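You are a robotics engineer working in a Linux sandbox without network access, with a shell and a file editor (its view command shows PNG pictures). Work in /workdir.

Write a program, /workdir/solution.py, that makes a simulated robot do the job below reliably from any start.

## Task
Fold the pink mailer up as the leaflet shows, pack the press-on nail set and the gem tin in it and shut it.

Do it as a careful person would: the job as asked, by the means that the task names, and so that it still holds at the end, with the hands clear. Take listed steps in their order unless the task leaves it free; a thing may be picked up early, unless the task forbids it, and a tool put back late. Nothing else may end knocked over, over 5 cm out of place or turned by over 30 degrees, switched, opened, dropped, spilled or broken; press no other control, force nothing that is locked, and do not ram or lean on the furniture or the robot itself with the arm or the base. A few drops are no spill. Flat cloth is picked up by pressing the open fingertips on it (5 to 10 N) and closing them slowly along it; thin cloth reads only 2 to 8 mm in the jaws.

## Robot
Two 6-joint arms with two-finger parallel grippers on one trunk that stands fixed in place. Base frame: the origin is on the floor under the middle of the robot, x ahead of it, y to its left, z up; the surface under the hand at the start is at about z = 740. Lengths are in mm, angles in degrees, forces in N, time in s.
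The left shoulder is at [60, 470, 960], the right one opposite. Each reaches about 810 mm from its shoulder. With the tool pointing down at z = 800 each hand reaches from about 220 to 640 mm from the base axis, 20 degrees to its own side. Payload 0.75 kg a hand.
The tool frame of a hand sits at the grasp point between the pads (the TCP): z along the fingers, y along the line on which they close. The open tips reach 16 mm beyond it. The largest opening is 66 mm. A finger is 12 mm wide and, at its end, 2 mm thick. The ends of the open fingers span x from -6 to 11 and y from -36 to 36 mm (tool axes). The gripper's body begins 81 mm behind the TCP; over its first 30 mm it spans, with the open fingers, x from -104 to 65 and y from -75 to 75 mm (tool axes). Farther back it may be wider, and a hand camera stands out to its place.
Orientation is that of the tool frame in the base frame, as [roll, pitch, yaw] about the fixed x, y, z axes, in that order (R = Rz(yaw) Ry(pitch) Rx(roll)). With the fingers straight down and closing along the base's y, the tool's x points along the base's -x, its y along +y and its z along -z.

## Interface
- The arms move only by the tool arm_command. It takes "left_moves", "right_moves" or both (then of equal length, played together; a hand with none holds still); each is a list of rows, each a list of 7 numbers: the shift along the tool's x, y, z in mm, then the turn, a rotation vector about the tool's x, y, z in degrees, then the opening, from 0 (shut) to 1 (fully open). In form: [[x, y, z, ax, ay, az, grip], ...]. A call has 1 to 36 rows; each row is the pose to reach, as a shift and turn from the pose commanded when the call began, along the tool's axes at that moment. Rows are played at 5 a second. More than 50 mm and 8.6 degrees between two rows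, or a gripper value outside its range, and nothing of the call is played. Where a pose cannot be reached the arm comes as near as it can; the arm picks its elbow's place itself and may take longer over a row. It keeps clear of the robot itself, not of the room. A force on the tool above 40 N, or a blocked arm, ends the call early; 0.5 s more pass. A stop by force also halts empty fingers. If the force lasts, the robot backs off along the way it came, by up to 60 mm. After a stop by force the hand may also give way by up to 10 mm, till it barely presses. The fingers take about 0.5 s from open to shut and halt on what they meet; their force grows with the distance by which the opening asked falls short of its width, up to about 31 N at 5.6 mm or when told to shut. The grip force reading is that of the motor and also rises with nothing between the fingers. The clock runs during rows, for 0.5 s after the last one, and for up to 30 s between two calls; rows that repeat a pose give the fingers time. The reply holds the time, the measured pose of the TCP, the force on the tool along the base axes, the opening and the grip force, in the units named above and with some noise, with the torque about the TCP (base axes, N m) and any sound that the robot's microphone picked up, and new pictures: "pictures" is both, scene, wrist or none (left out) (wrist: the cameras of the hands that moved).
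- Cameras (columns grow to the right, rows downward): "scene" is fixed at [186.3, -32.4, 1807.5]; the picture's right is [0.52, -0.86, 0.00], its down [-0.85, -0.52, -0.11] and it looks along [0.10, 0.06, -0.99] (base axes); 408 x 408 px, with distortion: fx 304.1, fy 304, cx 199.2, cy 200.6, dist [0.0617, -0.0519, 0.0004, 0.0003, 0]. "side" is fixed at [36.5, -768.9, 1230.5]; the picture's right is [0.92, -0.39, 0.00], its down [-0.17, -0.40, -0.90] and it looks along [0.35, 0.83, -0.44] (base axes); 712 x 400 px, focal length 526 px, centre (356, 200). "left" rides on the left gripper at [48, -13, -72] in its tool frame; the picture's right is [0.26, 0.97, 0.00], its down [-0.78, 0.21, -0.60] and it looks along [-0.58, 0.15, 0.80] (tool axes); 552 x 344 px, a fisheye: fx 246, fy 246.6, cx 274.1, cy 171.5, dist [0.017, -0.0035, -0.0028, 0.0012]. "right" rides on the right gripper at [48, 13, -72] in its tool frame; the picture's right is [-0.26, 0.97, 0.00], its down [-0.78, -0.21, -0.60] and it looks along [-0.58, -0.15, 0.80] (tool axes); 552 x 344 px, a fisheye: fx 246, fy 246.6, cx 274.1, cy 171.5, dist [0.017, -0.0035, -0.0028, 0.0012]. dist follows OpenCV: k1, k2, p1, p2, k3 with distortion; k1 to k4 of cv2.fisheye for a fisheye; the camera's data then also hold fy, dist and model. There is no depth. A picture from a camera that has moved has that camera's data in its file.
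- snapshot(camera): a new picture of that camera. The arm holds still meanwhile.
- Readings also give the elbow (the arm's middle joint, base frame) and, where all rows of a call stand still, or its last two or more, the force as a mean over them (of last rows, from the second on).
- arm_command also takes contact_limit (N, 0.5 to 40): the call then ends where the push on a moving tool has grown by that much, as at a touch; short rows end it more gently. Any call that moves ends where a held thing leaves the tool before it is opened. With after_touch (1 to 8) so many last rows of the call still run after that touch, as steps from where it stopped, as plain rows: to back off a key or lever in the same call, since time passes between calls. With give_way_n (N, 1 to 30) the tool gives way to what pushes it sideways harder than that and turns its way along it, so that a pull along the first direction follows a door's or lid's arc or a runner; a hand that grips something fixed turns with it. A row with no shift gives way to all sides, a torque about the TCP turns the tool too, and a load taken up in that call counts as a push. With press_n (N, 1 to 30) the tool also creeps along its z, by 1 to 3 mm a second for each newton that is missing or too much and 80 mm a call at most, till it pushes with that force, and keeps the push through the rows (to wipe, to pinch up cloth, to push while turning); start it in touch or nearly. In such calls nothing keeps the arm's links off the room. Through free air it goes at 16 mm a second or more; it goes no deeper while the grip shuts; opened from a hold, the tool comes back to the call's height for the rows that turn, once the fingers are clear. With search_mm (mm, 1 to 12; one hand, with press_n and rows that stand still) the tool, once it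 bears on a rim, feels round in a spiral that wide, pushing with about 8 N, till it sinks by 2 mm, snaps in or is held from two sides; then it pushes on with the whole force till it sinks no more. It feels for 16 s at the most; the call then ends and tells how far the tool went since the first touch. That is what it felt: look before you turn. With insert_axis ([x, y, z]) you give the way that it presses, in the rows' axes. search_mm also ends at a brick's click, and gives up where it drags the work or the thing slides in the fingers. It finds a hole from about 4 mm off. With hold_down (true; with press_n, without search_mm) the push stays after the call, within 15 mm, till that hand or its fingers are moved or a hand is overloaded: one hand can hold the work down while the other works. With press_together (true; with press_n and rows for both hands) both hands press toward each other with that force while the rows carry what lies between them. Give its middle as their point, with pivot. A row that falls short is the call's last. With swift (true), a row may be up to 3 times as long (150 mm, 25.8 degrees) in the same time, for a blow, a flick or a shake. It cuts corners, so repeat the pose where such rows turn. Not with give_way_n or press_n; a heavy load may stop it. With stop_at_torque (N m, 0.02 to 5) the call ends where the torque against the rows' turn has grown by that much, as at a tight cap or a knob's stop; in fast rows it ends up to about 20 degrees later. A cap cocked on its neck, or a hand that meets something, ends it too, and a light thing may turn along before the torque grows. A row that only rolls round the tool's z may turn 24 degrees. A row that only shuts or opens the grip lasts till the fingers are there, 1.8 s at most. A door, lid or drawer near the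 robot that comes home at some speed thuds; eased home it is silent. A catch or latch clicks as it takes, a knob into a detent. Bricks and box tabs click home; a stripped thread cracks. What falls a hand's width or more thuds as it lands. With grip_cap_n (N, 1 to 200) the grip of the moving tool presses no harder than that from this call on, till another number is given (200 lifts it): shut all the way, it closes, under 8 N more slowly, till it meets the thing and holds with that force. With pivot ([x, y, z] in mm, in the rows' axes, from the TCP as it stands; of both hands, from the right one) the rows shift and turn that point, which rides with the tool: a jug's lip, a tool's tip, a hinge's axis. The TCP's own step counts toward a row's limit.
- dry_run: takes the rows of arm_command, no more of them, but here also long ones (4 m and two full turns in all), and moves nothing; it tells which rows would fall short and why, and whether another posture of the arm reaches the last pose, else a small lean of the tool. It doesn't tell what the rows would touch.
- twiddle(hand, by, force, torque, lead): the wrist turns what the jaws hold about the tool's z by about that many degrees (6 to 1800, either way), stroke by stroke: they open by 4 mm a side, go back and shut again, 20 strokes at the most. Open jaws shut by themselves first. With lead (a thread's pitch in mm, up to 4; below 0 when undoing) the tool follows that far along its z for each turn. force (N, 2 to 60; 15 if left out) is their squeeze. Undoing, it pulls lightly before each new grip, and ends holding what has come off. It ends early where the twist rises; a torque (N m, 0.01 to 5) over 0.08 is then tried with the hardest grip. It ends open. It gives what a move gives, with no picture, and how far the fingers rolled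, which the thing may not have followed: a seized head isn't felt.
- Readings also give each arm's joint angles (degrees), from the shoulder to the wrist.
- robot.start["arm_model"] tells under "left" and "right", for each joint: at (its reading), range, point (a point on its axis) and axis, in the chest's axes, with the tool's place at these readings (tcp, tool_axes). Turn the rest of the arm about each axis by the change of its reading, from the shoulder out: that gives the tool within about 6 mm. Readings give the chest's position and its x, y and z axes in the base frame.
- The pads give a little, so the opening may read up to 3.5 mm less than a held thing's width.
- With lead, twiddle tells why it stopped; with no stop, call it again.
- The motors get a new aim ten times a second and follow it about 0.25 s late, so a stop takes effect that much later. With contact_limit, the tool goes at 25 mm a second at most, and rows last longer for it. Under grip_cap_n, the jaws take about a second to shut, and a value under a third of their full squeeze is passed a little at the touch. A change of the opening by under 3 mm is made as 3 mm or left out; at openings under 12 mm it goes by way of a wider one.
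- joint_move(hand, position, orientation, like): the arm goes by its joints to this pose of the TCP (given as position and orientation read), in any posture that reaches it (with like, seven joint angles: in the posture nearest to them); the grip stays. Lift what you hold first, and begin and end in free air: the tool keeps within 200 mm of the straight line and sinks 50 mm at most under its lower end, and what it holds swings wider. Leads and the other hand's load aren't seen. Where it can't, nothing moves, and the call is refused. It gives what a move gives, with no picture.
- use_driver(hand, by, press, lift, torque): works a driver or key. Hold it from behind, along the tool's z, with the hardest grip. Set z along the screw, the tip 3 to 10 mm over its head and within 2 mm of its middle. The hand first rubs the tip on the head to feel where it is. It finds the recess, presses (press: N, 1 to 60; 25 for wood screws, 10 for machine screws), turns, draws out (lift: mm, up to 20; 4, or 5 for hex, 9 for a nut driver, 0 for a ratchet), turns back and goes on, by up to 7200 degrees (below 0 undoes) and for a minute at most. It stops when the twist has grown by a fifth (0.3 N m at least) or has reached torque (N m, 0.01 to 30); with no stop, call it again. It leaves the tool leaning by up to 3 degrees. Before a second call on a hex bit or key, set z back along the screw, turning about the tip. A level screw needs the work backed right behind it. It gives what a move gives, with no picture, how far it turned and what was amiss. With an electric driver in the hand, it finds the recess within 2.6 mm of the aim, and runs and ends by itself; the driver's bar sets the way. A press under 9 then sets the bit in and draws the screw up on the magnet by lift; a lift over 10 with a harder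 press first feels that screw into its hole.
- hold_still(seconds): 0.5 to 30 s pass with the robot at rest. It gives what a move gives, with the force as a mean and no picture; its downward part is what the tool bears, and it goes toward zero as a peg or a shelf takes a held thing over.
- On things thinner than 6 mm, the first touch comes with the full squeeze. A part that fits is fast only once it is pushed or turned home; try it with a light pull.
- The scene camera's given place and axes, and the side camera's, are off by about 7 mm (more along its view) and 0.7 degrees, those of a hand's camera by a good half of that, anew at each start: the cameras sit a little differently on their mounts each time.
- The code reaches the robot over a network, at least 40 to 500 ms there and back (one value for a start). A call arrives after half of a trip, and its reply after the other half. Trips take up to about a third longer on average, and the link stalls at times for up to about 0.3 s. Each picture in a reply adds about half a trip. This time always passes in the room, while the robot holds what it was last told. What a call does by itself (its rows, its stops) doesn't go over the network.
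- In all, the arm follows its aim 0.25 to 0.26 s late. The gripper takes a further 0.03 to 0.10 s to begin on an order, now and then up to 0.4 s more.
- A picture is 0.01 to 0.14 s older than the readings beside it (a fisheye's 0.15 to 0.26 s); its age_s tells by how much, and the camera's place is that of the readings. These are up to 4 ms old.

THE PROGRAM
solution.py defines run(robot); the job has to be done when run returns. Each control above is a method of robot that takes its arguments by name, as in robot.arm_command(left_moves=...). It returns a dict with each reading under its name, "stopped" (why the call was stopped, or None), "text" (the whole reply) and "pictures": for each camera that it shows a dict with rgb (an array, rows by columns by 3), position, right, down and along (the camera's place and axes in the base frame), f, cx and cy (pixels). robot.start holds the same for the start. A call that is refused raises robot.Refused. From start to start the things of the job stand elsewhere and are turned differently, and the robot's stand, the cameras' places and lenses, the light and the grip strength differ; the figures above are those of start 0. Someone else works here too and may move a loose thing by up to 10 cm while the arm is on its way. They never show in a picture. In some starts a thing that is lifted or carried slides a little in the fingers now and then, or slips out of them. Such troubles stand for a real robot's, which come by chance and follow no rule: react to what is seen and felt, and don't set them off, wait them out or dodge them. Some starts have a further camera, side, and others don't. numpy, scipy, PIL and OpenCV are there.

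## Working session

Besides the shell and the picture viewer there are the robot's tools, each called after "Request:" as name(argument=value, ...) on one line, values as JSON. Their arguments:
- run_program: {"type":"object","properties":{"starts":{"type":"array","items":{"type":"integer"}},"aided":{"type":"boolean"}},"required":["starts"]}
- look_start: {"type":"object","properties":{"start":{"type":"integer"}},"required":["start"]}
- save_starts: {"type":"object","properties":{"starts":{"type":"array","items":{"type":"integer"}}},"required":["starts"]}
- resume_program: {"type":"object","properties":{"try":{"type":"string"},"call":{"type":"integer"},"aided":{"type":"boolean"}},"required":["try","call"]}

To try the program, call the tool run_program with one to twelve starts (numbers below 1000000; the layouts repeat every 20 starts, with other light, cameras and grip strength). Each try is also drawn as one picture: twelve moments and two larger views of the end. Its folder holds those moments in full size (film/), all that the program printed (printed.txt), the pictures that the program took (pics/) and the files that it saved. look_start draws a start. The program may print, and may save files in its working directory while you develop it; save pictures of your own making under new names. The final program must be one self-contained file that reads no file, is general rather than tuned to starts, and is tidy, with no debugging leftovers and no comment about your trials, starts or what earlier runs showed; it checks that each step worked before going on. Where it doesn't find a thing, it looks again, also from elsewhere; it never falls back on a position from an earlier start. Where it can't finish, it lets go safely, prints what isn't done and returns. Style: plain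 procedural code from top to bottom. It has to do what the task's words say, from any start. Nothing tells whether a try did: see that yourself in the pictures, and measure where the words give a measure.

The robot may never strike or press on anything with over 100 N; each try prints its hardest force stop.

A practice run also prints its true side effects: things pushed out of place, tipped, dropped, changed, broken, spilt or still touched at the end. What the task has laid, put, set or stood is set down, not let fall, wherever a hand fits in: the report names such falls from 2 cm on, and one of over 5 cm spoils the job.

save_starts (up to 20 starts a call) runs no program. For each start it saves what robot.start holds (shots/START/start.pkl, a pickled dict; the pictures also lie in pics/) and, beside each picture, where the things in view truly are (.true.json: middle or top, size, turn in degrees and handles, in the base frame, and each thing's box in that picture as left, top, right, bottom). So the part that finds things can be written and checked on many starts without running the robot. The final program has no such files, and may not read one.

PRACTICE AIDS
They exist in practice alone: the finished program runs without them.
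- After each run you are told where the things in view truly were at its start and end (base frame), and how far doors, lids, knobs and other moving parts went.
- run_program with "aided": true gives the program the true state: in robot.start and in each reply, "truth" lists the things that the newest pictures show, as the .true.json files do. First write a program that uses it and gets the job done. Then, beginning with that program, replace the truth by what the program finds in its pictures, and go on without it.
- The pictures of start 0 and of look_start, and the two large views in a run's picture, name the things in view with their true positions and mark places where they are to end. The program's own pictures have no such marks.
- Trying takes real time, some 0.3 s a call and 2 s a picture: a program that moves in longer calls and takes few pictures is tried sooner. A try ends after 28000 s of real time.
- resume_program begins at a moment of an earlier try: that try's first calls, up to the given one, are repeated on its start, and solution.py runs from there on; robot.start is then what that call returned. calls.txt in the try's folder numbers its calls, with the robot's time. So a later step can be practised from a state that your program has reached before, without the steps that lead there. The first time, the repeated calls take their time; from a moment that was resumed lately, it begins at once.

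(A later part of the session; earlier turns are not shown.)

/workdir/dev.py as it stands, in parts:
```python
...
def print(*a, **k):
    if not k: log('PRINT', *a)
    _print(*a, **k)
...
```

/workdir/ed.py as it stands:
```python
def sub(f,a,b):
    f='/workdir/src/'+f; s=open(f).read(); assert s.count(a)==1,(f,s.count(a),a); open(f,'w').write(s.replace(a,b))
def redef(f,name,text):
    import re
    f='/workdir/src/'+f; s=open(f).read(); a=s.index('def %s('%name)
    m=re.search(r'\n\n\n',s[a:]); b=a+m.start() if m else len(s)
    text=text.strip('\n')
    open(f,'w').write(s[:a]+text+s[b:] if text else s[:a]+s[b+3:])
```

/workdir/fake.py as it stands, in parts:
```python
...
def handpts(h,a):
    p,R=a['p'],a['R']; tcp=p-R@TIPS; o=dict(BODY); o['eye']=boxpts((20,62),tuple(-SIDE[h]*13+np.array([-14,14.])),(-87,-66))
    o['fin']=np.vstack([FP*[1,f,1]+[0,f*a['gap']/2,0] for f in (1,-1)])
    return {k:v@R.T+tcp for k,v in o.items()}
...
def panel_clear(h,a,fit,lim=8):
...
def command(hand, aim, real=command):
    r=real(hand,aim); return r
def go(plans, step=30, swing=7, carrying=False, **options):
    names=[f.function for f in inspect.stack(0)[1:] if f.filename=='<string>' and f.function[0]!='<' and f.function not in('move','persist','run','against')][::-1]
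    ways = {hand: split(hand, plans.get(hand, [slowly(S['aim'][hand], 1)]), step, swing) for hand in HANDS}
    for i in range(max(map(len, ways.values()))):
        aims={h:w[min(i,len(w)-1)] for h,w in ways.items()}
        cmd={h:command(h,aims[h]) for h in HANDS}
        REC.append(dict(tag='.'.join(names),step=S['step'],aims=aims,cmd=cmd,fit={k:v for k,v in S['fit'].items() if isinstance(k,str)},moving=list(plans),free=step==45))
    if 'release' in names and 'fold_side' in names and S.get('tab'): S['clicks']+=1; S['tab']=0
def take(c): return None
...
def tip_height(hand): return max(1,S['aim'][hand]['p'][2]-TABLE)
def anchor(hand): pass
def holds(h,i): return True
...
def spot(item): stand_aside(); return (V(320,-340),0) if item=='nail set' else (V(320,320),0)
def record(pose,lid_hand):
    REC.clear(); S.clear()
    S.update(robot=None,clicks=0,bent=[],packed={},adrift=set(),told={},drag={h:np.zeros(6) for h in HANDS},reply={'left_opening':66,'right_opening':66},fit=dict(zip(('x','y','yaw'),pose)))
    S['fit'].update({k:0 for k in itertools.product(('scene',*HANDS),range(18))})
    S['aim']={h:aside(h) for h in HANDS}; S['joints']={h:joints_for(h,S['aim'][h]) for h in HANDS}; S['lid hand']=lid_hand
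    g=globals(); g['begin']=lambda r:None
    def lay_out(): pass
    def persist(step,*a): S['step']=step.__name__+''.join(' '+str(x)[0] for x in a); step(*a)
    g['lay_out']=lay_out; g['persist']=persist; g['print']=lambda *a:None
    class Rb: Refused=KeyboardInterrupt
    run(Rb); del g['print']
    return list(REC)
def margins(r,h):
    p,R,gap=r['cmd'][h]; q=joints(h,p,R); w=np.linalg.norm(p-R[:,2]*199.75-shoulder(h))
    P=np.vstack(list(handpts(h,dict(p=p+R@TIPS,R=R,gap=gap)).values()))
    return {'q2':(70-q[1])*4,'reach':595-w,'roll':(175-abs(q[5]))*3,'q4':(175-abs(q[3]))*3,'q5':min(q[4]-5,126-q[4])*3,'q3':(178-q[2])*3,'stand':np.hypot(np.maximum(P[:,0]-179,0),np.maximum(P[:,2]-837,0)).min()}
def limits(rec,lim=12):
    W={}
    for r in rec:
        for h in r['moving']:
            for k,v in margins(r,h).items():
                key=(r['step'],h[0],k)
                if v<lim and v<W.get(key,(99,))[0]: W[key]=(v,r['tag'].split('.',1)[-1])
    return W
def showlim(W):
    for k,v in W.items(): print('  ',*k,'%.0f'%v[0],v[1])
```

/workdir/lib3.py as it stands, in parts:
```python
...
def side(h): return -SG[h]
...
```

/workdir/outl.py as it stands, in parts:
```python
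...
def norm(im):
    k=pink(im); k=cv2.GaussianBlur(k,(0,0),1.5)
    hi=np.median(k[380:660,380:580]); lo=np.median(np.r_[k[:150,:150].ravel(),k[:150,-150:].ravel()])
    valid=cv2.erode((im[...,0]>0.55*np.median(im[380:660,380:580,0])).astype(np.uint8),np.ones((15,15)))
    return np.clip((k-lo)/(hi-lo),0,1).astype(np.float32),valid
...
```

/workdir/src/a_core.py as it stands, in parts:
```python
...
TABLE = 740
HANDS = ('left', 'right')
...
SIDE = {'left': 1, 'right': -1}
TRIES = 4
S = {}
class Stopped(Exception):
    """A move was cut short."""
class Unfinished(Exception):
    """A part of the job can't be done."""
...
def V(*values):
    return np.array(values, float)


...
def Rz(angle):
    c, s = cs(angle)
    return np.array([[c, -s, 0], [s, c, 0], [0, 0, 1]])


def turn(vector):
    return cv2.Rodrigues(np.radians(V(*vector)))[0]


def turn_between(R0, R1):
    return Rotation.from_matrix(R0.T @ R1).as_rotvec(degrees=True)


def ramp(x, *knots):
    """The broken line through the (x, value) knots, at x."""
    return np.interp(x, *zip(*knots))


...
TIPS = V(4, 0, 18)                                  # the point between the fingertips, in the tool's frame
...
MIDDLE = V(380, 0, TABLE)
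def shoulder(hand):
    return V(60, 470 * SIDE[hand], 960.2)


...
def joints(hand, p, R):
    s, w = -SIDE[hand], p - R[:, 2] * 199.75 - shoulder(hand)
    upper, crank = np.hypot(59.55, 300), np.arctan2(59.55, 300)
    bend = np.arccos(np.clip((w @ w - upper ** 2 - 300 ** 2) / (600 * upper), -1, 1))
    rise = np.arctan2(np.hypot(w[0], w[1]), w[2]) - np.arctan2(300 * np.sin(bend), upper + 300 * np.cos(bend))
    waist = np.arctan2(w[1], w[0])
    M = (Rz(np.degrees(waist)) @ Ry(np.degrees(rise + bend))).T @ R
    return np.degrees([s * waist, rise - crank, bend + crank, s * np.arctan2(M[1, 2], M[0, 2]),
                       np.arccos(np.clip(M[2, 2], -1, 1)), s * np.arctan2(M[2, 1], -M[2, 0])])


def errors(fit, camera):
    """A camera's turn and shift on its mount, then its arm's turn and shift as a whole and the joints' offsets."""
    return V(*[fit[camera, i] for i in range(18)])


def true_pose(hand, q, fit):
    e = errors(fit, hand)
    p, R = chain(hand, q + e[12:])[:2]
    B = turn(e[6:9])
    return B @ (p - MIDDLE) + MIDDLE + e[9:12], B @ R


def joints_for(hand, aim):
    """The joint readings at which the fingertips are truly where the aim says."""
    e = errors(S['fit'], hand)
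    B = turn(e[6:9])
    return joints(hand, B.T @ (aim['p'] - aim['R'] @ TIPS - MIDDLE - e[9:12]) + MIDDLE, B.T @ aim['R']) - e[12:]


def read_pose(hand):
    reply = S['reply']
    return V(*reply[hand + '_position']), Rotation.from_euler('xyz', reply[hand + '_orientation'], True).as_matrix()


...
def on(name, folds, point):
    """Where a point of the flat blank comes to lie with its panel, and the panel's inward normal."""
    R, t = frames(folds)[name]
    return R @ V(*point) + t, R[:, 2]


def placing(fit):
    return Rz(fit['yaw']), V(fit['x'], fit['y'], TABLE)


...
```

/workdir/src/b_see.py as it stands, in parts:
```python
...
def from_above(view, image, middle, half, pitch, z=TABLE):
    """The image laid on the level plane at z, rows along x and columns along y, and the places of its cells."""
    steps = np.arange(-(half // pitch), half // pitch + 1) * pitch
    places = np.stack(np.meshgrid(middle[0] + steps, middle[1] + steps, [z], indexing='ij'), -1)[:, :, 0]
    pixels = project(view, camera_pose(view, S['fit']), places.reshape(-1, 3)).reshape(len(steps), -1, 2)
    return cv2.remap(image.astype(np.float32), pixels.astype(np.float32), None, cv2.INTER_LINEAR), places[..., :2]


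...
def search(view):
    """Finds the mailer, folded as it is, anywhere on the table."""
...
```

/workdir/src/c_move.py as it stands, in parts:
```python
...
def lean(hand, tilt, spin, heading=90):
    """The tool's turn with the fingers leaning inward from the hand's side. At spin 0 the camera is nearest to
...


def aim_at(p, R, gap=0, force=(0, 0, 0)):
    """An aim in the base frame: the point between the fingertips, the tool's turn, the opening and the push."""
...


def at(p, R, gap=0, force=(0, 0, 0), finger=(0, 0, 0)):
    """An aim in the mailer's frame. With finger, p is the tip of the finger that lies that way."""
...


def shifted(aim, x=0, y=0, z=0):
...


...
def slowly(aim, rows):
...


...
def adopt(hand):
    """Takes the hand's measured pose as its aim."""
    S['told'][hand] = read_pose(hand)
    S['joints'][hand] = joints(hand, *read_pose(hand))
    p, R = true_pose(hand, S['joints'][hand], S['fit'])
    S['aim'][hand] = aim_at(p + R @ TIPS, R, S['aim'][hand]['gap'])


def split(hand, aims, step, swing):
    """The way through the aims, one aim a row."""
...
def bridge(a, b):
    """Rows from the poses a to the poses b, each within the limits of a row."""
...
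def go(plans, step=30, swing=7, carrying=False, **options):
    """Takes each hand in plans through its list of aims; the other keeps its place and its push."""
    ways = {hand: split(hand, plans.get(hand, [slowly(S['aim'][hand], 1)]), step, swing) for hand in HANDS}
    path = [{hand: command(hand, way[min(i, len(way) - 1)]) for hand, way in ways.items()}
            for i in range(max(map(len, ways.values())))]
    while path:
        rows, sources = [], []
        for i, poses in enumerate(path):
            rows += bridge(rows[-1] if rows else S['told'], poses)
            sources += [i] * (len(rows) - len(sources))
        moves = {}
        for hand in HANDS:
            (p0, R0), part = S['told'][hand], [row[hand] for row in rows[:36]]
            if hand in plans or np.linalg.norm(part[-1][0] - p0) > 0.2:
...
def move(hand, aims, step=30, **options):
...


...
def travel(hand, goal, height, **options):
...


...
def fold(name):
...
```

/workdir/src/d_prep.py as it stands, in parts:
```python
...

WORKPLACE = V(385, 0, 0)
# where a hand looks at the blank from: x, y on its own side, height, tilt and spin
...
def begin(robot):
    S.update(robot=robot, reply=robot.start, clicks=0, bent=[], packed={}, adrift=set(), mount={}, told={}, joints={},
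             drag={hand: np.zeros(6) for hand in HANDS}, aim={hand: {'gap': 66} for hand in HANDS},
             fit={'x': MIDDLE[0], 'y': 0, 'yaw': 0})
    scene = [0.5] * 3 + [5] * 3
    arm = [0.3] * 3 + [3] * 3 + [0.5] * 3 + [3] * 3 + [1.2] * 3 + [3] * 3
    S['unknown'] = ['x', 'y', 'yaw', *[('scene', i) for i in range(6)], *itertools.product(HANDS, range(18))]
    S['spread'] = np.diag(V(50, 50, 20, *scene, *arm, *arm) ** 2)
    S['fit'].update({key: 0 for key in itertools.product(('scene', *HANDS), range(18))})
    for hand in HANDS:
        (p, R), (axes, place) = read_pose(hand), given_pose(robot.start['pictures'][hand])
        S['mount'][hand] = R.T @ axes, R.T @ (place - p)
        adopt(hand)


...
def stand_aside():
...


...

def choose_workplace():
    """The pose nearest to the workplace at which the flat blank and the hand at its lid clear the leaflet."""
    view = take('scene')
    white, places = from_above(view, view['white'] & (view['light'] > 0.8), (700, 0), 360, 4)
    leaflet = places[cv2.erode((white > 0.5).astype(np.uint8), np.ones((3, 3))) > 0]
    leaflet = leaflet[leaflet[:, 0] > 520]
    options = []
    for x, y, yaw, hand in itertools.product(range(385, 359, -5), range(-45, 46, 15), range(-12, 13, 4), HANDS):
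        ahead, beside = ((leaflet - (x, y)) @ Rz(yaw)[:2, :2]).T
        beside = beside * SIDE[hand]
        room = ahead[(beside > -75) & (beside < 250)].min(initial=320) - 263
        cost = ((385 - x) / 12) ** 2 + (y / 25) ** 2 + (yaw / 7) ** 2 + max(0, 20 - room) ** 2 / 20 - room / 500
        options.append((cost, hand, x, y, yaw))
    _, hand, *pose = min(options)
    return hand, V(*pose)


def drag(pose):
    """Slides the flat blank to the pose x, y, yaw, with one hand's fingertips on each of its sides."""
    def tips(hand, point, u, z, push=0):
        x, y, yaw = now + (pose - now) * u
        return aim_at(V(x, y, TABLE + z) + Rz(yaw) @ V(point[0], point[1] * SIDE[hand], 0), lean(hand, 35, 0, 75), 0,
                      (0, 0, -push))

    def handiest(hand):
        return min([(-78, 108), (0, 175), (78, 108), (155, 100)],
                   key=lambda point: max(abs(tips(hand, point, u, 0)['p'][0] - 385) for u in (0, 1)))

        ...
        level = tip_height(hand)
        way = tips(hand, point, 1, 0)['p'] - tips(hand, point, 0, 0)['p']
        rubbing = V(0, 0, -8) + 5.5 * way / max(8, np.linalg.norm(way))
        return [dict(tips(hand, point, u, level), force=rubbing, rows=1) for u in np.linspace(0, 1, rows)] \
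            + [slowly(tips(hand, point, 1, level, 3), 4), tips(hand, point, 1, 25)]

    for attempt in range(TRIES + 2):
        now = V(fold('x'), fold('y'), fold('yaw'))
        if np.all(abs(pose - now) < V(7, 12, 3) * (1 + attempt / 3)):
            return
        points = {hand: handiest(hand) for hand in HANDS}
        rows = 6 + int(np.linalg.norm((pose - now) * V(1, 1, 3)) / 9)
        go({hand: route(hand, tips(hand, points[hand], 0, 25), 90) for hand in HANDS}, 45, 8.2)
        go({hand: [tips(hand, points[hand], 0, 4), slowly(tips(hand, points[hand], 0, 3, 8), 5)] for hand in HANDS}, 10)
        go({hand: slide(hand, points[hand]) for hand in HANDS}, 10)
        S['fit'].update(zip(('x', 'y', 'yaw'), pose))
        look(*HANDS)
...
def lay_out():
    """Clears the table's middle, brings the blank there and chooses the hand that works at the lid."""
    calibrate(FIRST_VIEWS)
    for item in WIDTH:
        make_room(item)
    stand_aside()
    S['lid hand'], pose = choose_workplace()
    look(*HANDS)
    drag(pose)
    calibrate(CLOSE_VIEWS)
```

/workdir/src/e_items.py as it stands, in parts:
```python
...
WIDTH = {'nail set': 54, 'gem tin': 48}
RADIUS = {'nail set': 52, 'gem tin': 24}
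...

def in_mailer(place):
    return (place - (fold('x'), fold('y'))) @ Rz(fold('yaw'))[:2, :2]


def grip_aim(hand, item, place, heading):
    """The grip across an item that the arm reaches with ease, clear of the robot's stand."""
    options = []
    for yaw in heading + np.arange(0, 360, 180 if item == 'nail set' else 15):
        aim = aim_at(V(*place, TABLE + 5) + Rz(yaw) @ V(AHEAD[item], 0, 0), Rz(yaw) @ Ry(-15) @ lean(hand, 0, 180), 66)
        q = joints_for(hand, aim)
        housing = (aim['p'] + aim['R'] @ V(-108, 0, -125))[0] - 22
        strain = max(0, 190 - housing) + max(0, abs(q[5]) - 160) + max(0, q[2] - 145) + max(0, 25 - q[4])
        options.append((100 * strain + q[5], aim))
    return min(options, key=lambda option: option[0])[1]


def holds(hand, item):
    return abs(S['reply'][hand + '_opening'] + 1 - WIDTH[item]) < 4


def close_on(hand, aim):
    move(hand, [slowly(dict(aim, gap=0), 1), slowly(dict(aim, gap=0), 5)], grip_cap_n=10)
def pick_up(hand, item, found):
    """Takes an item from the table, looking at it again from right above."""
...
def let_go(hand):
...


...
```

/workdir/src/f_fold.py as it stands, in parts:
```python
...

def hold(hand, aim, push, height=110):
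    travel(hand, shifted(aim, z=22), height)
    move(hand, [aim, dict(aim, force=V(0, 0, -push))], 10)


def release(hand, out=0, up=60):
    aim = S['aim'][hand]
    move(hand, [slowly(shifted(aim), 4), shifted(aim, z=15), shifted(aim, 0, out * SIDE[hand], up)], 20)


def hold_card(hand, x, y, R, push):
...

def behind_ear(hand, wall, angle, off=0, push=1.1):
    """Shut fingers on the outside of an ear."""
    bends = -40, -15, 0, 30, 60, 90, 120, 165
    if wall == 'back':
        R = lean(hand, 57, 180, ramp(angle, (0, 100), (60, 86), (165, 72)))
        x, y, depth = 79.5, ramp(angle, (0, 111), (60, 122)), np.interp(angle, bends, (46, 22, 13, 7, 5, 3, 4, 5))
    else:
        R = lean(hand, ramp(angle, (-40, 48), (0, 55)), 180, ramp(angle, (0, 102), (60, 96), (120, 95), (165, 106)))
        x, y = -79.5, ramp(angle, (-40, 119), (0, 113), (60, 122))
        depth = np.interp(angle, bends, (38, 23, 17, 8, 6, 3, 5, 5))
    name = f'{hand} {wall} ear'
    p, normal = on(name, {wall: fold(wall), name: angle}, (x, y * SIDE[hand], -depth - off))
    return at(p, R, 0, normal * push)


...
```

```bash
cd /workdir && python - <<'E'
from ed import *
sub('a_core.py','''    return np.degrees([s * waist, rise - crank, bend + crank, s * np.arctan2(M[1, 2], M[0, 2]),
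                       np.arccos(np.clip(M[2, 2], -1, 1)), s * np.arctan2(M[2, 1], -M[2, 0])])''','''    roll = (s * np.arctan2(M[2, 1], -M[2, 0]) + 3) % (2 * np.pi) - 3
    return np.degrees([s * waist, rise - crank, bend + crank, s * np.arctan2(M[1, 2], M[0, 2]),
                       np.arccos(np.clip(M[2, 2], -1, 1)), roll])''')
E
python - <<'E'
from ed import *
# the roll is wrapped after the offset is taken off, then kept within its range
sub('a_core.py','''    roll = (s * np.arctan2(M[2, 1], -M[2, 0]) + 3) % (2 * np.pi) - 3
    return np.degrees([s * waist, rise - crank, bend + crank, s * np.arctan2(M[1, 2], M[0, 2]),
                       np.arccos(np.clip(M[2, 2], -1, 1)), roll])''','''    return np.degrees([s * waist, rise - crank, bend + crank, s * np.arctan2(M[1, 2], M[0, 2]),
                       np.arccos(np.clip(M[2, 2], -1, 1)), s * np.arctan2(M[2, 1], -M[2, 0])])''')
redef('a_core.py','joints_for','''
def joints_for(hand, aim):
    """The joint readings at which the fingertips are truly where the aim says; the roll stays within its range."""
    e = errors(S['fit'], hand)
    B = turn(e[6:9])
    q = joints(hand, B.T @ (aim['p'] - aim['R'] @ TIPS - MIDDLE - e[9:12]) + MIDDLE, B.T @ aim['R'])
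    q[5] = (q[5] + 172) % 360 - 172
    return np.clip(q - e[12:], -172, 172)
''')
s=open('src/c_move.py').read()
a=s.index("    while path:"); b=s.index("def anchor")
s=s[:a]+'''    cuts = 0
    while path:
        rows, sources = [], []
        for i, poses in enumerate(path):
            rows += bridge(rows[-1] if rows else S['told'], poses)
            sources += [i] * (len(rows) - len(sources))
        moves = {hand + '_moves': [row_to(hand, *row[hand]) for row in rows[:36]] for hand in HANDS
                 if hand in plans or np.linalg.norm(rows[:36][-1][hand][0] - S['told'][hand][0]) > 0.2}
        reply = S['reply'] = S['robot'].arm_command(pictures='none', **moves, **options)
        S['clicks'] += reply['text'].count('heard: click')
        # card that slides out of a pinch counts as a lost load
        cut = re.search(r'out of reach.*?row (\\d+)', reply['text']) \\
            or not carrying and re.search(r'row (\\d+).*left the tool', reply['stopped'] or '')
        played = int(cut[1]) if cut else min(len(rows), 36)
        for hand in HANDS:
            if reply['stopped'] or hand + ' hand out of reach' in reply['text']:
                S['told'][hand] = read_pose(hand)
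                S['adrift'].add(hand)
            elif hand + '_moves' in moves:
                S['told'][hand] = rows[played - 1][hand][:2]
        cuts += bool(cut)
        if cuts > 8 or reply['stopped'] and not cut:
            for hand in HANDS:
                adopt(hand)
            raise Stopped(reply['stopped'] or 'out of reach')
        path = path[sources[played - 1] + 1 if cut or played == len(rows) else sources[played]:]


'''+s[b:]
s=s.replace('''def go(plans''','''def row_to(hand, p, R, gap):
    p0, R0 = S['told'][hand]
    return [*map(float, [*R0.T @ (p - p0), *turn_between(R0, R), np.clip(gap / 66, 0, 1)])]


def go(plans''')
s=s.replace('''    S['told'][hand] = read_pose(hand)
    S['joints'][hand] = joints(hand, *read_pose(hand))
''','''    S['joints'][hand] = joints(hand, *read_pose(hand))
''')
open('src/c_move.py','w').write(s)
sub('d_prep.py',"        adopt(hand)\n","        S['told'][hand] = p, R\n        adopt(hand)\n")
redef('f_fold.py','behind_ear','''
def behind_ear(hand, wall, angle, off=0, push=1.1):
    """Shut fingers on the outside of an ear."""
    way, name = (1 if wall == 'back' else -1), f'{hand} {wall} ear'
    depth = ramp(angle, (-40, 46), (-15, 22), (0, 13), (30, 7), (60, 5), (90, 3), (120, 4), (165, 5)) + off
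    p, normal = on(name, {wall: fold(wall), name: angle}, (79.5 * way, ramp(angle, (0, 111), (60, 122)) * SIDE[hand], -depth))
    return at(p, lean(hand, 57, 90 + 90 * way, 90 + way * ramp(angle, (0, 10), (60, -4), (165, -18))), 0, normal * push)
''')
redef('d_prep.py','choose_workplace','''
def choose_workplace():
    """The hand that is to work at the lid, and a pose of the blank that brings the lid within that hand's reach
    and keeps both clear of the leaflet."""
    view = take('scene')
    white, places = from_above(view, view['white'] & (view['light'] > 0.8), (700, 0), 360, 4)
    leaflet = places[cv2.erode((white > 0.5).astype(np.uint8), np.ones((3, 3))) > 0]
    leaflet = leaflet[leaflet[:, 0] > 520]
    options = []
    for x, y, yaw, hand in itertools.product(range(385, 364, -5), range(-45, 46, 15), range(-12, 13, 2), HANDS):
        ahead, beside = ((leaflet - (x, y)) @ Rz(yaw)[:2, :2]).T * [[1], [SIDE[hand]]]
        room = ahead[(beside > -75) & (beside < 250)].min(initial=320) - 263
        reach = np.linalg.norm((V(x, y, 0) + Rz(yaw) @ V(221, 241 * SIDE[hand], 0) - shoulder(hand))[:2])
        cost = np.sum(V((385 - x) / 8, y / 25, yaw / 7, max(0, 20 - room) / 4.5, max(0, reach - 543) / 4) ** 2)
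        options.append((cost - room / 500, hand, x, y, yaw))
    _, hand, *pose = min(options)
    return hand, V(*pose)
''')
sub('d_prep.py',"V(7, 12, 3) * (1 + attempt / 3)","V(6, 10, 2) * (1 + attempt / 3)")
E
sed -i "s/    r=real(hand,aim); return r/    return real(hand,aim)/" fake.py; python - <<'E'
from fake import *
for pose in ((380,-30,-8),(374,-40,-11),(388,-20,-6),(365,-30,-4)):
    print(pose); showlim(limits(record(pose,'right'),12))
E
```

```text
(380, -30, -8)
   fold_ears r r stand 0 travel
(374, -40, -11)
   raise_front l l stand 9 push_front.travel
   fold_ears l l roll 8 travel
   fold_ears l l q2 9 fold_ears
   fold_ears r r stand 0 travel
   pack n r stand 9 put_in.travel
   shut r r stand 12 shut
(388, -20, -6)
   fold_ears r r stand 0 travel
(365, -30, -4)
   start_creases r l stand 5 lever_up.catch_edge
   raise_front l l stand 0 push_front.travel
   fold_ears l l stand 5 fold_ears
   fold_ears r r stand 0 travel
   shut r r stand 4 shut
```

```bash
cd /workdir && cat >> fake.py <<'E'
def clearance(rec,lim=6):
    W={}
    def put(k,v,r):
        if v<W.get(k,(1e9,))[0]: W[k]=(v,r['tag'].split('.',1)[-1])
    for r in rec:
        H={h:handpts(h,r['aims'][h]) for h in HANDS}; P={h:np.vstack(list(H[h].values())) for h in HANDS}
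        d=cKDTree(P['left'][::2]).query(P['right'][::2],distance_upper_bound=30)[0].min()
        if d<14: put((r['step'],'hands'),d,r)
        for h in r['moving']:
            if r['free']:
                for k,v in panel_clear(h,r['aims'][h],r['fit'],lim).items(): put((r['step'],h[0],k),v,r)
            Q=P[h]; m=(abs(Q[:,1])>255)&(Q[:,0]<450)
            if m.any() and Q[m,2].min()-TABLE<24 and 'pack' not in r['step']: put((r['step'],h[0],'item'),Q[m,2].min()-TABLE-17,r)
            z=min(v[:,2].min() for k,v in H[h].items() if k!='fin')-TABLE
            if z<14: put((r['step'],h[0],'table'),z,r)
    return W
E
python - <<'E'
from fake import *
rec=record((380,-30,-8),'right')
showlim(clearance(rec))
for r in rec:
    if r['step']=='fold_ears r' and 'right' in r['moving'] and margins(r,'right')['stand']<8: print(r['tag'],r['aims']['right']['p'],joints(  'right',*r['cmd']['right'][:2]))
E
```

```text
   raise_back r l fin/front 5 hold_card.hold.travel
   fold_ears l r item 1 hold_flap.hold_card.hold
   fold_ears l l table 3 fold_ears
   fold_ears r r item -11 fold_ears
   fold_ears r r table -1 fold_ears
   fold_side l F r eye/tuck 0 hold_card.hold.travel
   fold_side l F r eye/lid 0 hold_card.hold.travel
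   fold_side l F r eye/right wing 0 hold_card.hold.travel
   fold_side l F r fin/tuck 0 hold.travel
   fold_side l F r rail/tuck 2 hold.travel
   fold_side l F r fin/lid 0 hold.travel
   fold_side l F r fin/right wing 0 hold.travel
   fold_side l F l fin/left wing 2 hold.travel
   fold_side r T l eye/tuck 0 hold_card.hold.travel
   fold_side r T l eye/lid 0 hold_card.hold.travel
   fold_side r T l eye/left wing 0 hold_card.hold.travel
   fold_side r T r item -5 lift_flap.catch_edge
   fold_side r T l fin/tuck 0 hold.travel
   fold_side r T l fin/lid 1 hold.travel
   fold_side r T l fin/left wing 0 hold.travel
   fold_side r T r fin/right wing 2 hold.travel
   fold_wing r l fin/left wing 0 hold.travel
   shut r l fin/left wing 5 hold.travel
fold_ears.travel [ 244.6 -118.4  805.5] [ 53.6  21.3 147.9 158.5  46.8 -95.4]
fold_ears.travel [ 244.6 -118.4  781.1] [ 53.6  27.8 146.6 160.2  51.9 -98. ]
fold_ears [ 248.5 -106.5  772.9] [ 54.6  30.3 143.7 161.2  51.3 -97.9]
fold_ears [252.3 -94.5 764.7] [ 55.5  32.6 140.9 162.   50.5 -97.8]
fold_ears [256.2 -82.5 756.6] [ 56.3  34.9 137.9 162.7  49.9 -97.5]
fold_ears [261.5 -88.5 757.8] [ 53.7  34.  138.9 160.5  50.1 -97.1]
fold_ears [ 265.8 -102.   759.2] [ 51.   32.8 141.  158.   51.7 -97.4]
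```

```bash
cd /workdir && python - <<'E'
from ed import *
redef('c_move.py','route','''
def in_mailer(place):
    return (place[:2] - (fold('x'), fold('y'))) @ Rz(fold('yaw'))[:2, :2]


def route(hand, goal, height):
    """Up to height, across with the joints turning evenly, and down to the goal. Once the lid stands, the hand
    turns only beside the mailer."""
    def ends(aim):
        above = shifted(aim, z=max(0, TABLE + height - aim['p'][2]))
        out = max(0, 200 - in_mailer(aim['p'])[1] * SIDE[hand]) * (fold('back') > 60)
        return above, shifted(above, y=out * SIDE[hand])

    (up, a), (down, b) = ends(S['aim'][hand]), ends(goal)
    qa, qb = joints_for(hand, a), joints_for(hand, b)
    way = [up, a]
    for u in np.linspace(0, 1, int(abs(qb - qa).max() / 7.5) + 2)[1:-1]:
        R = true_pose(hand, qa + (qb - qa) * u, S['fit'])[1]
        way.append(aim_at(a['p'] + (b['p'] - a['p']) * u, R, a['gap'] + (b['gap'] - a['gap']) * u))
    return way + [b, down, goal]
''')
redef('e_items.py','in_mailer','')
redef('e_items.py','make_room','''
def make_room(item, middle):
    """Sets an item aside if it lies where the flaps and the hands need the table, to both sides of y = middle."""
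    for _ in range(TRIES):
        place, heading = spot(item)
        hand = 'left' if place[1] > 0 else 'right'
        if abs(place[1] - middle) - RADIUS[item] > 258:
            return
        pick_up(hand, item, (place, heading))
        aim = S['aim'][hand]
        goal = dict(aim, p=V(np.clip(aim['p'][0], 310, 380), middle + SIDE[hand] * (285 + RADIUS[item]), aim['p'][2]))
        try:
            move(hand, [shifted(aim, z=12), shifted(goal, z=12), goal], 15, carrying=True)
        except Stopped:
            pass
        let_go(hand)
    raise Unfinished(f'the {item} cannot be moved out of the way')
''')
sub('d_prep.py','''    for item in WIDTH:
        make_room(item)
    stand_aside()
    S['lid hand'], pose = choose_workplace()
''','''    S['lid hand'], pose = choose_workplace()
    for item in WIDTH:
        make_room(item, pose[1])
''')
E
python - <<'E'
from fake import *
rec=record((380,-30,-8),'right')
h='right'
S['fit'].update({k:0 for k in S['fit'] if isinstance(k,str) and k not in('x','y','yaw')}); S['fit'].update(front=82,back=90)
def need(wall,angle,y,R):
    name=f'{h} {wall} ear'; fit=dict(S['fit'],**{name:angle}); way=1 if wall=='back' else -1
    for depth in range(60,-5,-1):
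        p,n=on(name,fit,(79.5*way,y*SIDE[h],-depth)); a=at(p,R)
        if panel_clear(h,a,fit,1).get('fin/'+name) is not None: break
    H=handpts(h,a); P=np.vstack(list(H.values()))
    return depth,p.round(),int(min(v[:,2].min() for k,v in H.items() if k!='fin')-740),int(np.hypot(np.maximum(P[:,0]-179,0),np.maximum(P[:,2]-837,0)).min())
for a in (-40,-15,0,30,60,90,120,165):
    print(a,'back',need('back',a,ramp(a,(0,111),(60,122)),lean(h,57,180,ramp(a,(0,100),(60,86),(165,72))))[0],
      'old',need('front',a,ramp(a,(-40,119),(0,113),(60,122)),lean(h,ramp(a,(-40,48),(0,55)),180,ramp(a,(0,102),(60,96),(120,95),(165,106)))),
      'new',need('front',a,ramp(a,(-40,121),(0,114),(60,122)),lean(h,ramp(a,(-40,48),(0,55)),0,ramp(a,(0,88),(60,94),(165,108)))))
E
```

```text
-40 back 41 old (44, array([-112.,  -82.,   21.]), 21, 0) new (40, array([-110.,  -86.,   22.]), 22, 9)
-15 back 20 old (26, array([ -89., -107.,   24.]), 15, 0) new (23, array([ -87., -109.,   25.]), 17, 27)
0 back 12 old (20, array([ -77., -113.,   26.]), 12, 5) new (18, array([ -75., -114.,   27.]), 13, 38)
30 back 6 old (10, array([ -49., -119.,   30.]), 16, 27) new (10, array([ -49., -119.,   30.]), 17, 67)
60 back 5 old (5, array([ -27., -109.,   33.]), 19, 45) new (5, array([ -27., -109.,   33.]), 18, 95)
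90 back 3 old (3, array([-19., -90.,  34.]), 20, 55) new (3, array([-19., -90.,  34.]), 18, 112)
120 back 4 old (4, array([-21., -71.,  34.]), 20, 55) new (4, array([-21., -71.,  34.]), 17, 117)
165 back 5 old (5, array([-40., -51.,  31.]), 17, 57) new (5, array([-40., -51.,  31.]), 13, 110)
```

```bash
cd /workdir && python - <<'E'
from ed import *
redef('f_fold.py','behind_ear','''
def behind_ear(hand, wall, angle, off=0, push=1.1):
    """Shut fingers on the outside of an ear."""
    if wall == 'back':
        x, y = 79.5, ramp(angle, (0, 111), (60, 122))
        R = lean(hand, 57, 180, ramp(angle, (0, 100), (60, 86), (165, 72)))
    else:
        x, y = -79.5, ramp(angle, (-40, 122), (0, 115), (60, 122))
        R = lean(hand, ramp(angle, (-40, 48), (0, 54)), 0, ramp(angle, (0, 92), (60, 94), (165, 108)))
    depth = ramp(angle, (-40, 44), (-15, 23), (0, 15), (30, 8), (60, 5), (90, 3), (120, 4), (165, 5)) + off
    name = f'{hand} {wall} ear'
    p, normal = on(name, {wall: fold(wall), name: angle}, (x, y * SIDE[hand], -depth))
    return at(p, R, 0, normal * push)
''')
sub('d_prep.py','''        return min([(-78, 108), (0, 175), (78, 108), (155, 100)],
                   key=''','''        flat = [(0, 175)] + [(-78, 108), (78, 108), (155, 100)] * (not S['bent'])
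        return min(flat, key=''')
sub('d_prep.py',"Slides the flat blank to the pose x, y, yaw, with one hand's fingertips on each of its sides.","Slides the mailer to the pose x, y, yaw, with one hand's fingertips on the flat card at each side.")
sub('d_prep.py',"WORKPLACE = V(385, 0, 0)","WORKPLACE = V(390, 0, 0)")
sub('g_run.py',"        for hand in HANDS:\n            persist(fold_ears","        persist(drag, WORKPLACE)\n        for hand in HANDS:\n            persist(fold_ears")
E
python - <<'E'
from fake import *
import fake
for pose in ((380,-30,-8),):
    rec=record(pose,'right'); showlim(limits(rec,14)); showlim(clearance(rec))
for wp in ((384,10,3),(398,-10,-3)):
    fake.WORKPLACE=V(*wp); print(wp); showlim(limits([r for r in record((380,-30,-8),'right') if r['step'][:5] not in ('start','raise')],14))
E
```

```text
   raise_front l l stand 12 push_front.travel
   raise_back r l fin/front 5 hold_card.hold.travel
   fold_ears l l table 7 fold_ears
   fold_ears r r table -1 fold_ears
   fold_side l F r eye/tuck 0 hold_card.hold.travel
   fold_side l F r eye/lid 0 hold_card.hold.travel
   fold_side l F r eye/right wing 0 hold_card.hold.travel
   fold_side l F r fin/right wing 0 hold.travel
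   fold_side l F r fin/lid 3 hold.travel
   fold_side l F l fin/left wing 2 hold.travel
   fold_side r T l eye/tuck 0 hold_card.hold.travel
   fold_side r T l eye/lid 0 hold_card.hold.travel
   fold_side r T l eye/left wing 0 hold_card.hold.travel
   fold_side r T l fin/left wing 2 hold.travel
   fold_side r T r fin/right wing 2 hold.travel
   fold_wing r l fin/left wing 0 hold.travel
   shut r l fin/left wing 5 hold.travel
(384, 10, 3)
(398, -10, -3)
```

```bash
cd /workdir && grep -n "def floor_hold\|def roller" -A3 lib5.py lib6.py | cut -c1-240; python - <<'E'
from fake import *
rec=record((380,-30,-8),'right')
last=None
for r in rec:
    for h in r['moving']:
        a=r['aims'][h]; MR,Mt=placing(r['fit']); p=(MR.T@(a['p']-Mt)).round(); H=handpts(h,a)
        if r['step']=='fold_ears r':
            z={k:v[:,2].min()-740 for k,v in H.items() if k!='fin'}; k=min(z,key=z.get)
            if z[k]<8: print(r['tag'],p,k,int(z[k]),r['fit']['front'],r['fit']['back'])
        if r['step'] in('fold_side l F','fold_wing r') and r['free']:
            c=panel_clear(h,a,r['fit'],3)
            if c: print(r['tag'],h,p,{k:int(v) for k,v in c.items()},'eye x',(H['eye']-Mt)@MR[:,0].max() if 0 else int(((H['eye']-Mt)@MR)[:,0].max()))
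E
```

```text
lib5.py:64:def floor_hold(h, F=20): hold(h, -12, side(h) * 30, hemR(h, 20), F=F, z=110); sync(); st('hold')
lib5.py-65-def sflap(h, a, out=0, P=0, dz=0, U=0):
lib5.py-66-    """the outer pad on the free edge of the side flap"""
lib5.py-67-    s = side(h); c, n = cs(a); r = 123.7 + out
--
lib5.py:81:def floor_hold(h, F=20): hold(h, 2, side(h) * 30, hemR(h, 20), F=F, z=110); sync(); st('hold')
lib5.py-82-def sflap(h, a, out=0, P=0, dz=0, U=0, deep=0, g=1):
lib5.py-83-    """the outer pad on the free edge of the side flap"""
lib5.py-84-    s = side(h); c, n = cs(a); r = 123.7 + out
--
lib5.py:96:def roller(h, z, gap, F=0, t=61, L=16):
lib5.py-97-    R = lean(h, 90, t, 90); d = V(5 + 0.286 * L, 0, -L)
lib5.py-98-    return W(V(0, side(h) * 85, z) - R @ d, R, gap / 66, F=(0, 0, -F))
lib5.py:99:def floor_hold(h, F=20): hold(h, 0, side(h) * 28, hemR(h, 17), F=F, z=120); sync(); st('hold')
lib5.py:100:def roller(h, z, gap, F=0, t=61, L=15):
lib5.py-101-    R = lean(h, 82, t, 82); d = V(5 + 0.286 * L, 0, -L)
lib5.py-102-    return W(V(0, side(h) * 85, z) - R @ d, R, gap / 66, F=(0, 0, -F))
lib5.py-103-def lift_flap(h):
fold_ears [114. -90.  26.] rail 7 78 78
fold_ears [111. -78.  17.] rail 0 78 78
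fold_ears [105. -83.  19.] rail 0 78 78
fold_ears [ 98. -93.  20.] rail 2 78 78
fold_ears [  90. -102.   22.] rail 3 78 78
fold_ears [  82. -107.   24.] rail 5 78 78
fold_ears [  74. -111.   25.] rail 7 78 78
fold_side.hold_card.hold.travel right [  0. -28. 110.] {'eye/tuck': 0} eye x 44
fold_side.hold_card.hold.travel right [  0. -28.  68.] {'eye/lid': 0, 'eye/tuck': 0, 'eye/right wing': 0} eye x 44
fold_side.hold_card.hold.travel right [  0. -28.  26.] {'eye/lid': 1, 'eye/right wing': 1} eye x 44
fold_side.hold.travel right [   2. -112.  120.] {'fin/right wing': 2} eye x -7
fold_side.hold.travel right [  2. -68. 120.] {'fin/right wing': 0} eye x -7
fold_side.hold.travel right [  2. -68.  80.] {'fin/right wing': 0} eye x -7
fold_side.hold.travel left [ 2. 68. 84.] {'fin/left wing': 1} eye x -7
fold_wing.hold.travel left [-14.  71.  86.] {'fin/left wing': 0} eye x 13
fold_wing.hold.travel left [-14.  71.  86.] {'fin/left wing': 0} eye x 13
```

```bash
cd /workdir && python - <<'E'
from ed import *
sub('f_fold.py',"    return at(p, R, 0, normal * push)\n","    return at((*p[:2], max(p[2], 26)), R, 0, normal * push)\n")
redef('f_fold.py','hold','''
def hold(hand, aim, push, height=110):
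    travel(hand, shifted(aim, -10 * (fold('back') > 60), 0, 22), height)
    move(hand, [aim, dict(aim, force=V(0, 0, -push))], 10)
''')
redef('f_fold.py','release','''
def release(hand, out=0, up=60):
    aim, x = S['aim'][hand], -10 * (fold('back') > 60)
    move(hand, [slowly(shifted(aim), 4), shifted(aim, x, 0, 20), shifted(aim, x, out * SIDE[hand], up)], 20)
''')
E
python - <<'E'
from fake import *
rec=record((380,-30,-8),'right'); showlim(limits(rec,14)); showlim(clearance(rec))
E
./mk
```

```text
   raise_front l l stand 12 push_front.travel
   raise_back r l fin/front 5 hold_card.hold.travel
   fold_ears l l table 7 fold_ears
   fold_ears r r table 8 fold_ears
   fold_side l F r eye/tuck 5 hold_card.hold.travel
   fold_side l F r fin/front 3 hold_card.hold.travel
   fold_side l F r fin/right wing 0 hold.travel
   fold_side r T l eye/tuck 5 hold_card.hold.travel
   fold_side r T l fin/front 3 hold_card.hold.travel
   fold_wing r l fin/left wing 0 hold.travel
```

Request:
run_program(starts=[11,5], aided=true)

```text
start 11: the program ran to its end; ended at 726 s after 279 calls; force stops 0; side effects: none; picture: runs/053_start11/film.png
truly, at the start (base frame, mm): pink mailer middle [355.0, -54.0, 741.0], turned -56.0 degrees; press-on nail set middle [300.0, -265.0, 748.0], turned 140.0 degrees; pink mailer inside top [358.0, -52.0, 743.0], turned -56.0 degrees; gem tin middle [278.0, 295.0, 748.0], turned -71.0 degrees; pink mailer left back ear middle [361.0, 79.0, 741.0], turned to 0.0 degrees (shut 90.0, open 0.0); pink mailer left inner wall middle [252.0, 97.0, 741.0], turned to -0.0 degrees (shut 90.0, open 0.0); pink mailer left wall top middle [270.0, 70.0, 741.0], turned to -0.0 degrees (shut 90.0, open 0.0); pink mailer left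 outer wall middle [289.0, 43.0, 741.0], turned to -0.0 degrees (shut 90.0, open 0.0); pink mailer left lid wing middle [433.0, 117.0, 741.0], turned to 0.0 degrees (shut 90.0, open 0.0); pink mailer right front ear middle [349.0, -188.0, 741.0], turned to -0.0 degrees (shut 90.0, open 0.0); pink mailer right outer wall middle [421.0, -152.0, 741.0], turned to -0.0 degrees (shut 90.0, open 0.0); pink mailer right wall top middle [440.0, -179.0, 741.0], turned to -0.0 degrees (shut 90.0, open 0.0); pink mailer right inner wall middle [458.0, -206.0, 741.0], turned to -0.0 degrees (shut 90.0, open 0.0); pink mailer back wall middle [422.0, -9.0, 741.0], turned to -0.0 degrees (shut 90.0, open 0.0); pink mailer left front ear middle [229.0, -10.0, 741.0], turned to -0.0 degrees (shut 90.0, open 0.0); pink mailer front wall middle [288.0, -100.0, 741.0], turned to 0.0 degrees (shut 90.0, open 0.0)
truly, at the end (base frame, mm): pink mailer middle [366.0, -7.0, 742.0], turned -100.0 degrees; press-on nail set middle [317.0, -359.0, 748.0], turned 137.0 degrees; pink mailer inside top [370.0, -8.0, 743.0], turned -100.0 degrees; gem tin middle [278.0, 295.0, 748.0], turned -71.0 degrees; pink mailer right inner wall middle [333.0, -187.0, 742.0], turned to 0.4 degrees (shut 90.0, open 0.0); pink mailer right lid wing middle [405.0, -114.0, 850.0], turned to 1.4 degrees (shut 90.0, open 0.0); pink mailer left inner wall middle [399.0, 173.0, 743.0], turned to 0.8 degrees (shut 90.0, open 0.0); purple towel middle [618.0, 514.0, 763.0], its own corners [[540.0, 578.0, 743.0], [612.0, 461.0, 742.0], [729.0, 457.0, 743.0], [583.0, 596.0, 751.0]], 25% lying open; pink mailer right wall top middle [339.0, -155.0, 742.0], turned to 0.1 degrees (shut 90.0, open 0.0); pink mailer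 right back ear middle [399.0, -122.0, 770.0], turned to 2.7 degrees (shut 90.0, open 0.0); pink mailer left wall top middle [394.0, 142.0, 742.0], turned to 1.3 degrees (shut 90.0, open 0.0); pink mailer left lid wing middle [441.0, 79.0, 850.0], turned to 0.8 degrees (shut 90.0, open 0.0); pink mailer right outer wall middle [345.0, -123.0, 742.0], turned to 0.0 degrees (shut 90.0, open 0.0); pink mailer left front ear middle [327.0, 110.0, 769.0], turned to 5.8 degrees (shut 90.0, open 0.0); pink mailer left outer wall middle [388.0, 109.0, 741.0], turned to -0.0 degrees (shut 90.0, open 0.0); pink mailer left back ear middle [438.0, 89.0, 770.0], turned to 2.4 degrees (shut 90.0, open 0.0)
truly, parts that move: pink mailer left back ear turns from 90 (shut) to 0 (open) degrees: 0 at the start, -25.3 to 18.5 on the way, 2.4 at the end; pink mailer left inner wall turns from 90 (shut) to 0 (open) degrees: -0 at the start, -0 to 0.8 on the way, 0.8 at the end; pink mailer left wall top turns from 90 (shut) to 0 (open) degrees: -0 at the start, -0.1 to 3.5 on the way, 1.3 at the end; pink mailer left outer wall turns from 90 (shut) to 0 (open) degrees: -0 at the start, -6.3 to 2.9 on the way, -0 at the end; pink mailer left lid wing turns from 90 (shut) to 0 (open) degrees: 0 at the start, -0.2 to 2.7 on the way, 0.8 at the end; pink mailer right front ear turns from 90 (shut) to 0 (open) degrees: -0 at the start, -35.1 to 158.7 on the way, 80.7 at the end; pink mailer right outer wall turns from 90 (shut) to 0 (open) degrees: -0 at the start, -4.9 to 5 on the way, 0 at the end; pink mailer right wall top turns from 90 (shut) to 0 (open) degrees: -0 at the start, -0.4 to 0.5 on the way, 0.1 at the end
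The job is not finished: the back wall does not stand square.

start 5: the program ran to its end; ended at 514 s after 204 calls; force stops 2, the hardest at 47 N; side effects: none; picture: runs/053_start5/film.png
truly, at the start (base frame, mm): pink mailer middle [382.0, -37.0, 741.0], turned -143.0 degrees; press-on nail set middle [324.0, -354.0, 748.0], turned 29.0 degrees; pink mailer inside top [385.0, -40.0, 743.0], turned -143.0 degrees; gem tin middle [337.0, 281.0, 748.0], turned -107.0 degrees; pink mailer front wall middle [333.0, 27.0, 741.0], turned to 0.0 degrees (shut 90.0, open 0.0); pink mailer left front ear middle [420.0, 91.0, 741.0], turned to -0.0 degrees (shut 90.0, open 0.0); pink mailer left outer wall middle [476.0, 34.0, 741.0], turned to -0.0 degrees (shut 90.0, open 0.0); pink mailer right front ear middle [248.0, -38.0, 741.0], turned to -0.0 degrees (shut 90.0, open 0.0); pink mailer right lid wing middle [401.0, -225.0, 741.0], turned to 0.0 degrees (shut 90.0, open 0.0); pink mailer right back ear middle [345.0, -165.0, 741.0], turned to 0.0 degrees (shut 90.0, open 0.0); pink mailer left wall top middle [502.0, 54.0, 741.0], turned to -0.0 degrees (shut 90.0, open 0.0); pink mailer left inner wall middle [528.0, 73.0, 741.0], turned to -0.0 degrees (shut 90.0, open 0.0); pink mailer right outer wall middle [288.0, -108.0, 741.0], turned to -0.0 degrees (shut 90.0, open 0.0); pink mailer lid middle [479.0, -165.0, 741.0], turned to -0.0 degrees (shut 90.0, open 0.0); pink mailer back wall middle [431.0, -102.0, 741.0], turned to -0.0 degrees (shut 90.0, open 0.0); pink mailer right wall top middle [262.0, -128.0, 741.0], turned to -0.0 degrees (shut 90.0, open 0.0)
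truly, at the end (base frame, mm): pink mailer middle [363.0, 7.0, 741.0], turned -55.0 degrees; press-on nail set middle [324.0, -354.0, 748.0], turned 29.0 degrees; pink mailer inside top [366.0, 9.0, 743.0], turned -55.0 degrees; gem tin middle [338.0, 320.0, 749.0], turned -107.0 degrees; pink mailer left lid wing middle [362.0, 127.0, 849.0], turned to -0.0 degrees (shut 90.0, open 0.0); purple towel middle [618.0, 514.0, 763.0], its own corners [[540.0, 578.0, 743.0], [612.0, 461.0, 742.0], [729.0, 457.0, 743.0], [584.0, 596.0, 751.0]], 25% lying open; pink mailer left back ear middle [349.0, 129.0, 769.0], turned to -7.4 degrees (shut 90.0, open 0.0); pink mailer right inner wall middle [469.0, -142.0, 742.0], turned to 0.0 degrees (shut 90.0, open 0.0); pink mailer right front ear middle [373.0, -116.0, 768.0], turned to -19.1 degrees (shut 90.0, open 0.0); pink mailer left inner wall middle [257.0, 156.0, 742.0], turned to 0.0 degrees (shut 90.0, open 0.0); pink mailer tuck flap middle [428.0, 53.0, 924.0], turned to 0.5 degrees (shut 90.0, open 0.0); pink mailer right wall top middle [450.0, -116.0, 742.0], turned to 0.7 degrees (shut 90.0, open 0.0); pink mailer left wall top middle [276.0, 130.0, 742.0], turned to -0.0 degrees (shut 90.0, open 0.0); pink mailer lid middle [419.0, 47.0, 849.0], turned to 2.6 degrees (shut 90.0, open 0.0); pink mailer right outer wall middle [431.0, -89.0, 741.0], turned to -0.0 degrees (shut 90.0, open 0.0); pink mailer left outer wall middle [295.0, 103.0, 742.0], turned to 0.0 degrees (shut 90.0, open 0.0)
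truly, parts that move: pink mailer front wall turns from 90 (shut) to 0 (open) degrees: 0 at the start, 0 to 151 on the way, 82.9 at the end; pink mailer left front ear turns from 90 (shut) to 0 (open) degrees: -0 at the start, -44.9 to -0 on the way, -19 at the end; pink mailer left outer wall turns from 90 (shut) to 0 (open) degrees: -0 at the start, -0 to 3.6 on the way, 0 at the end; pink mailer right front ear turns from 90 (shut) to 0 (open) degrees: -0 at the start, -44.9 to 0.1 on the way, -19.1 at the end; pink mailer right lid wing turns from 90 (shut) to 0 (open) degrees: 0 at the start, -4.3 to 0 on the way, -1.2 at the end; pink mailer right back ear turns from 90 (shut) to 0 (open) degrees: 0 at the start, -21.6 to 0 on the way, -7.4 at the end; pink mailer left wall top turns from 90 (shut) to 0 (open) degrees: -0 at the start, -0.1 to -0 on the way, -0 at the end; pink mailer left inner wall turns from 90 (shut) to 0 (open) degrees: -0 at the start, -0 to -0 on the way, 0 at the end
The job is not finished: the mailer is not to be seen.
```

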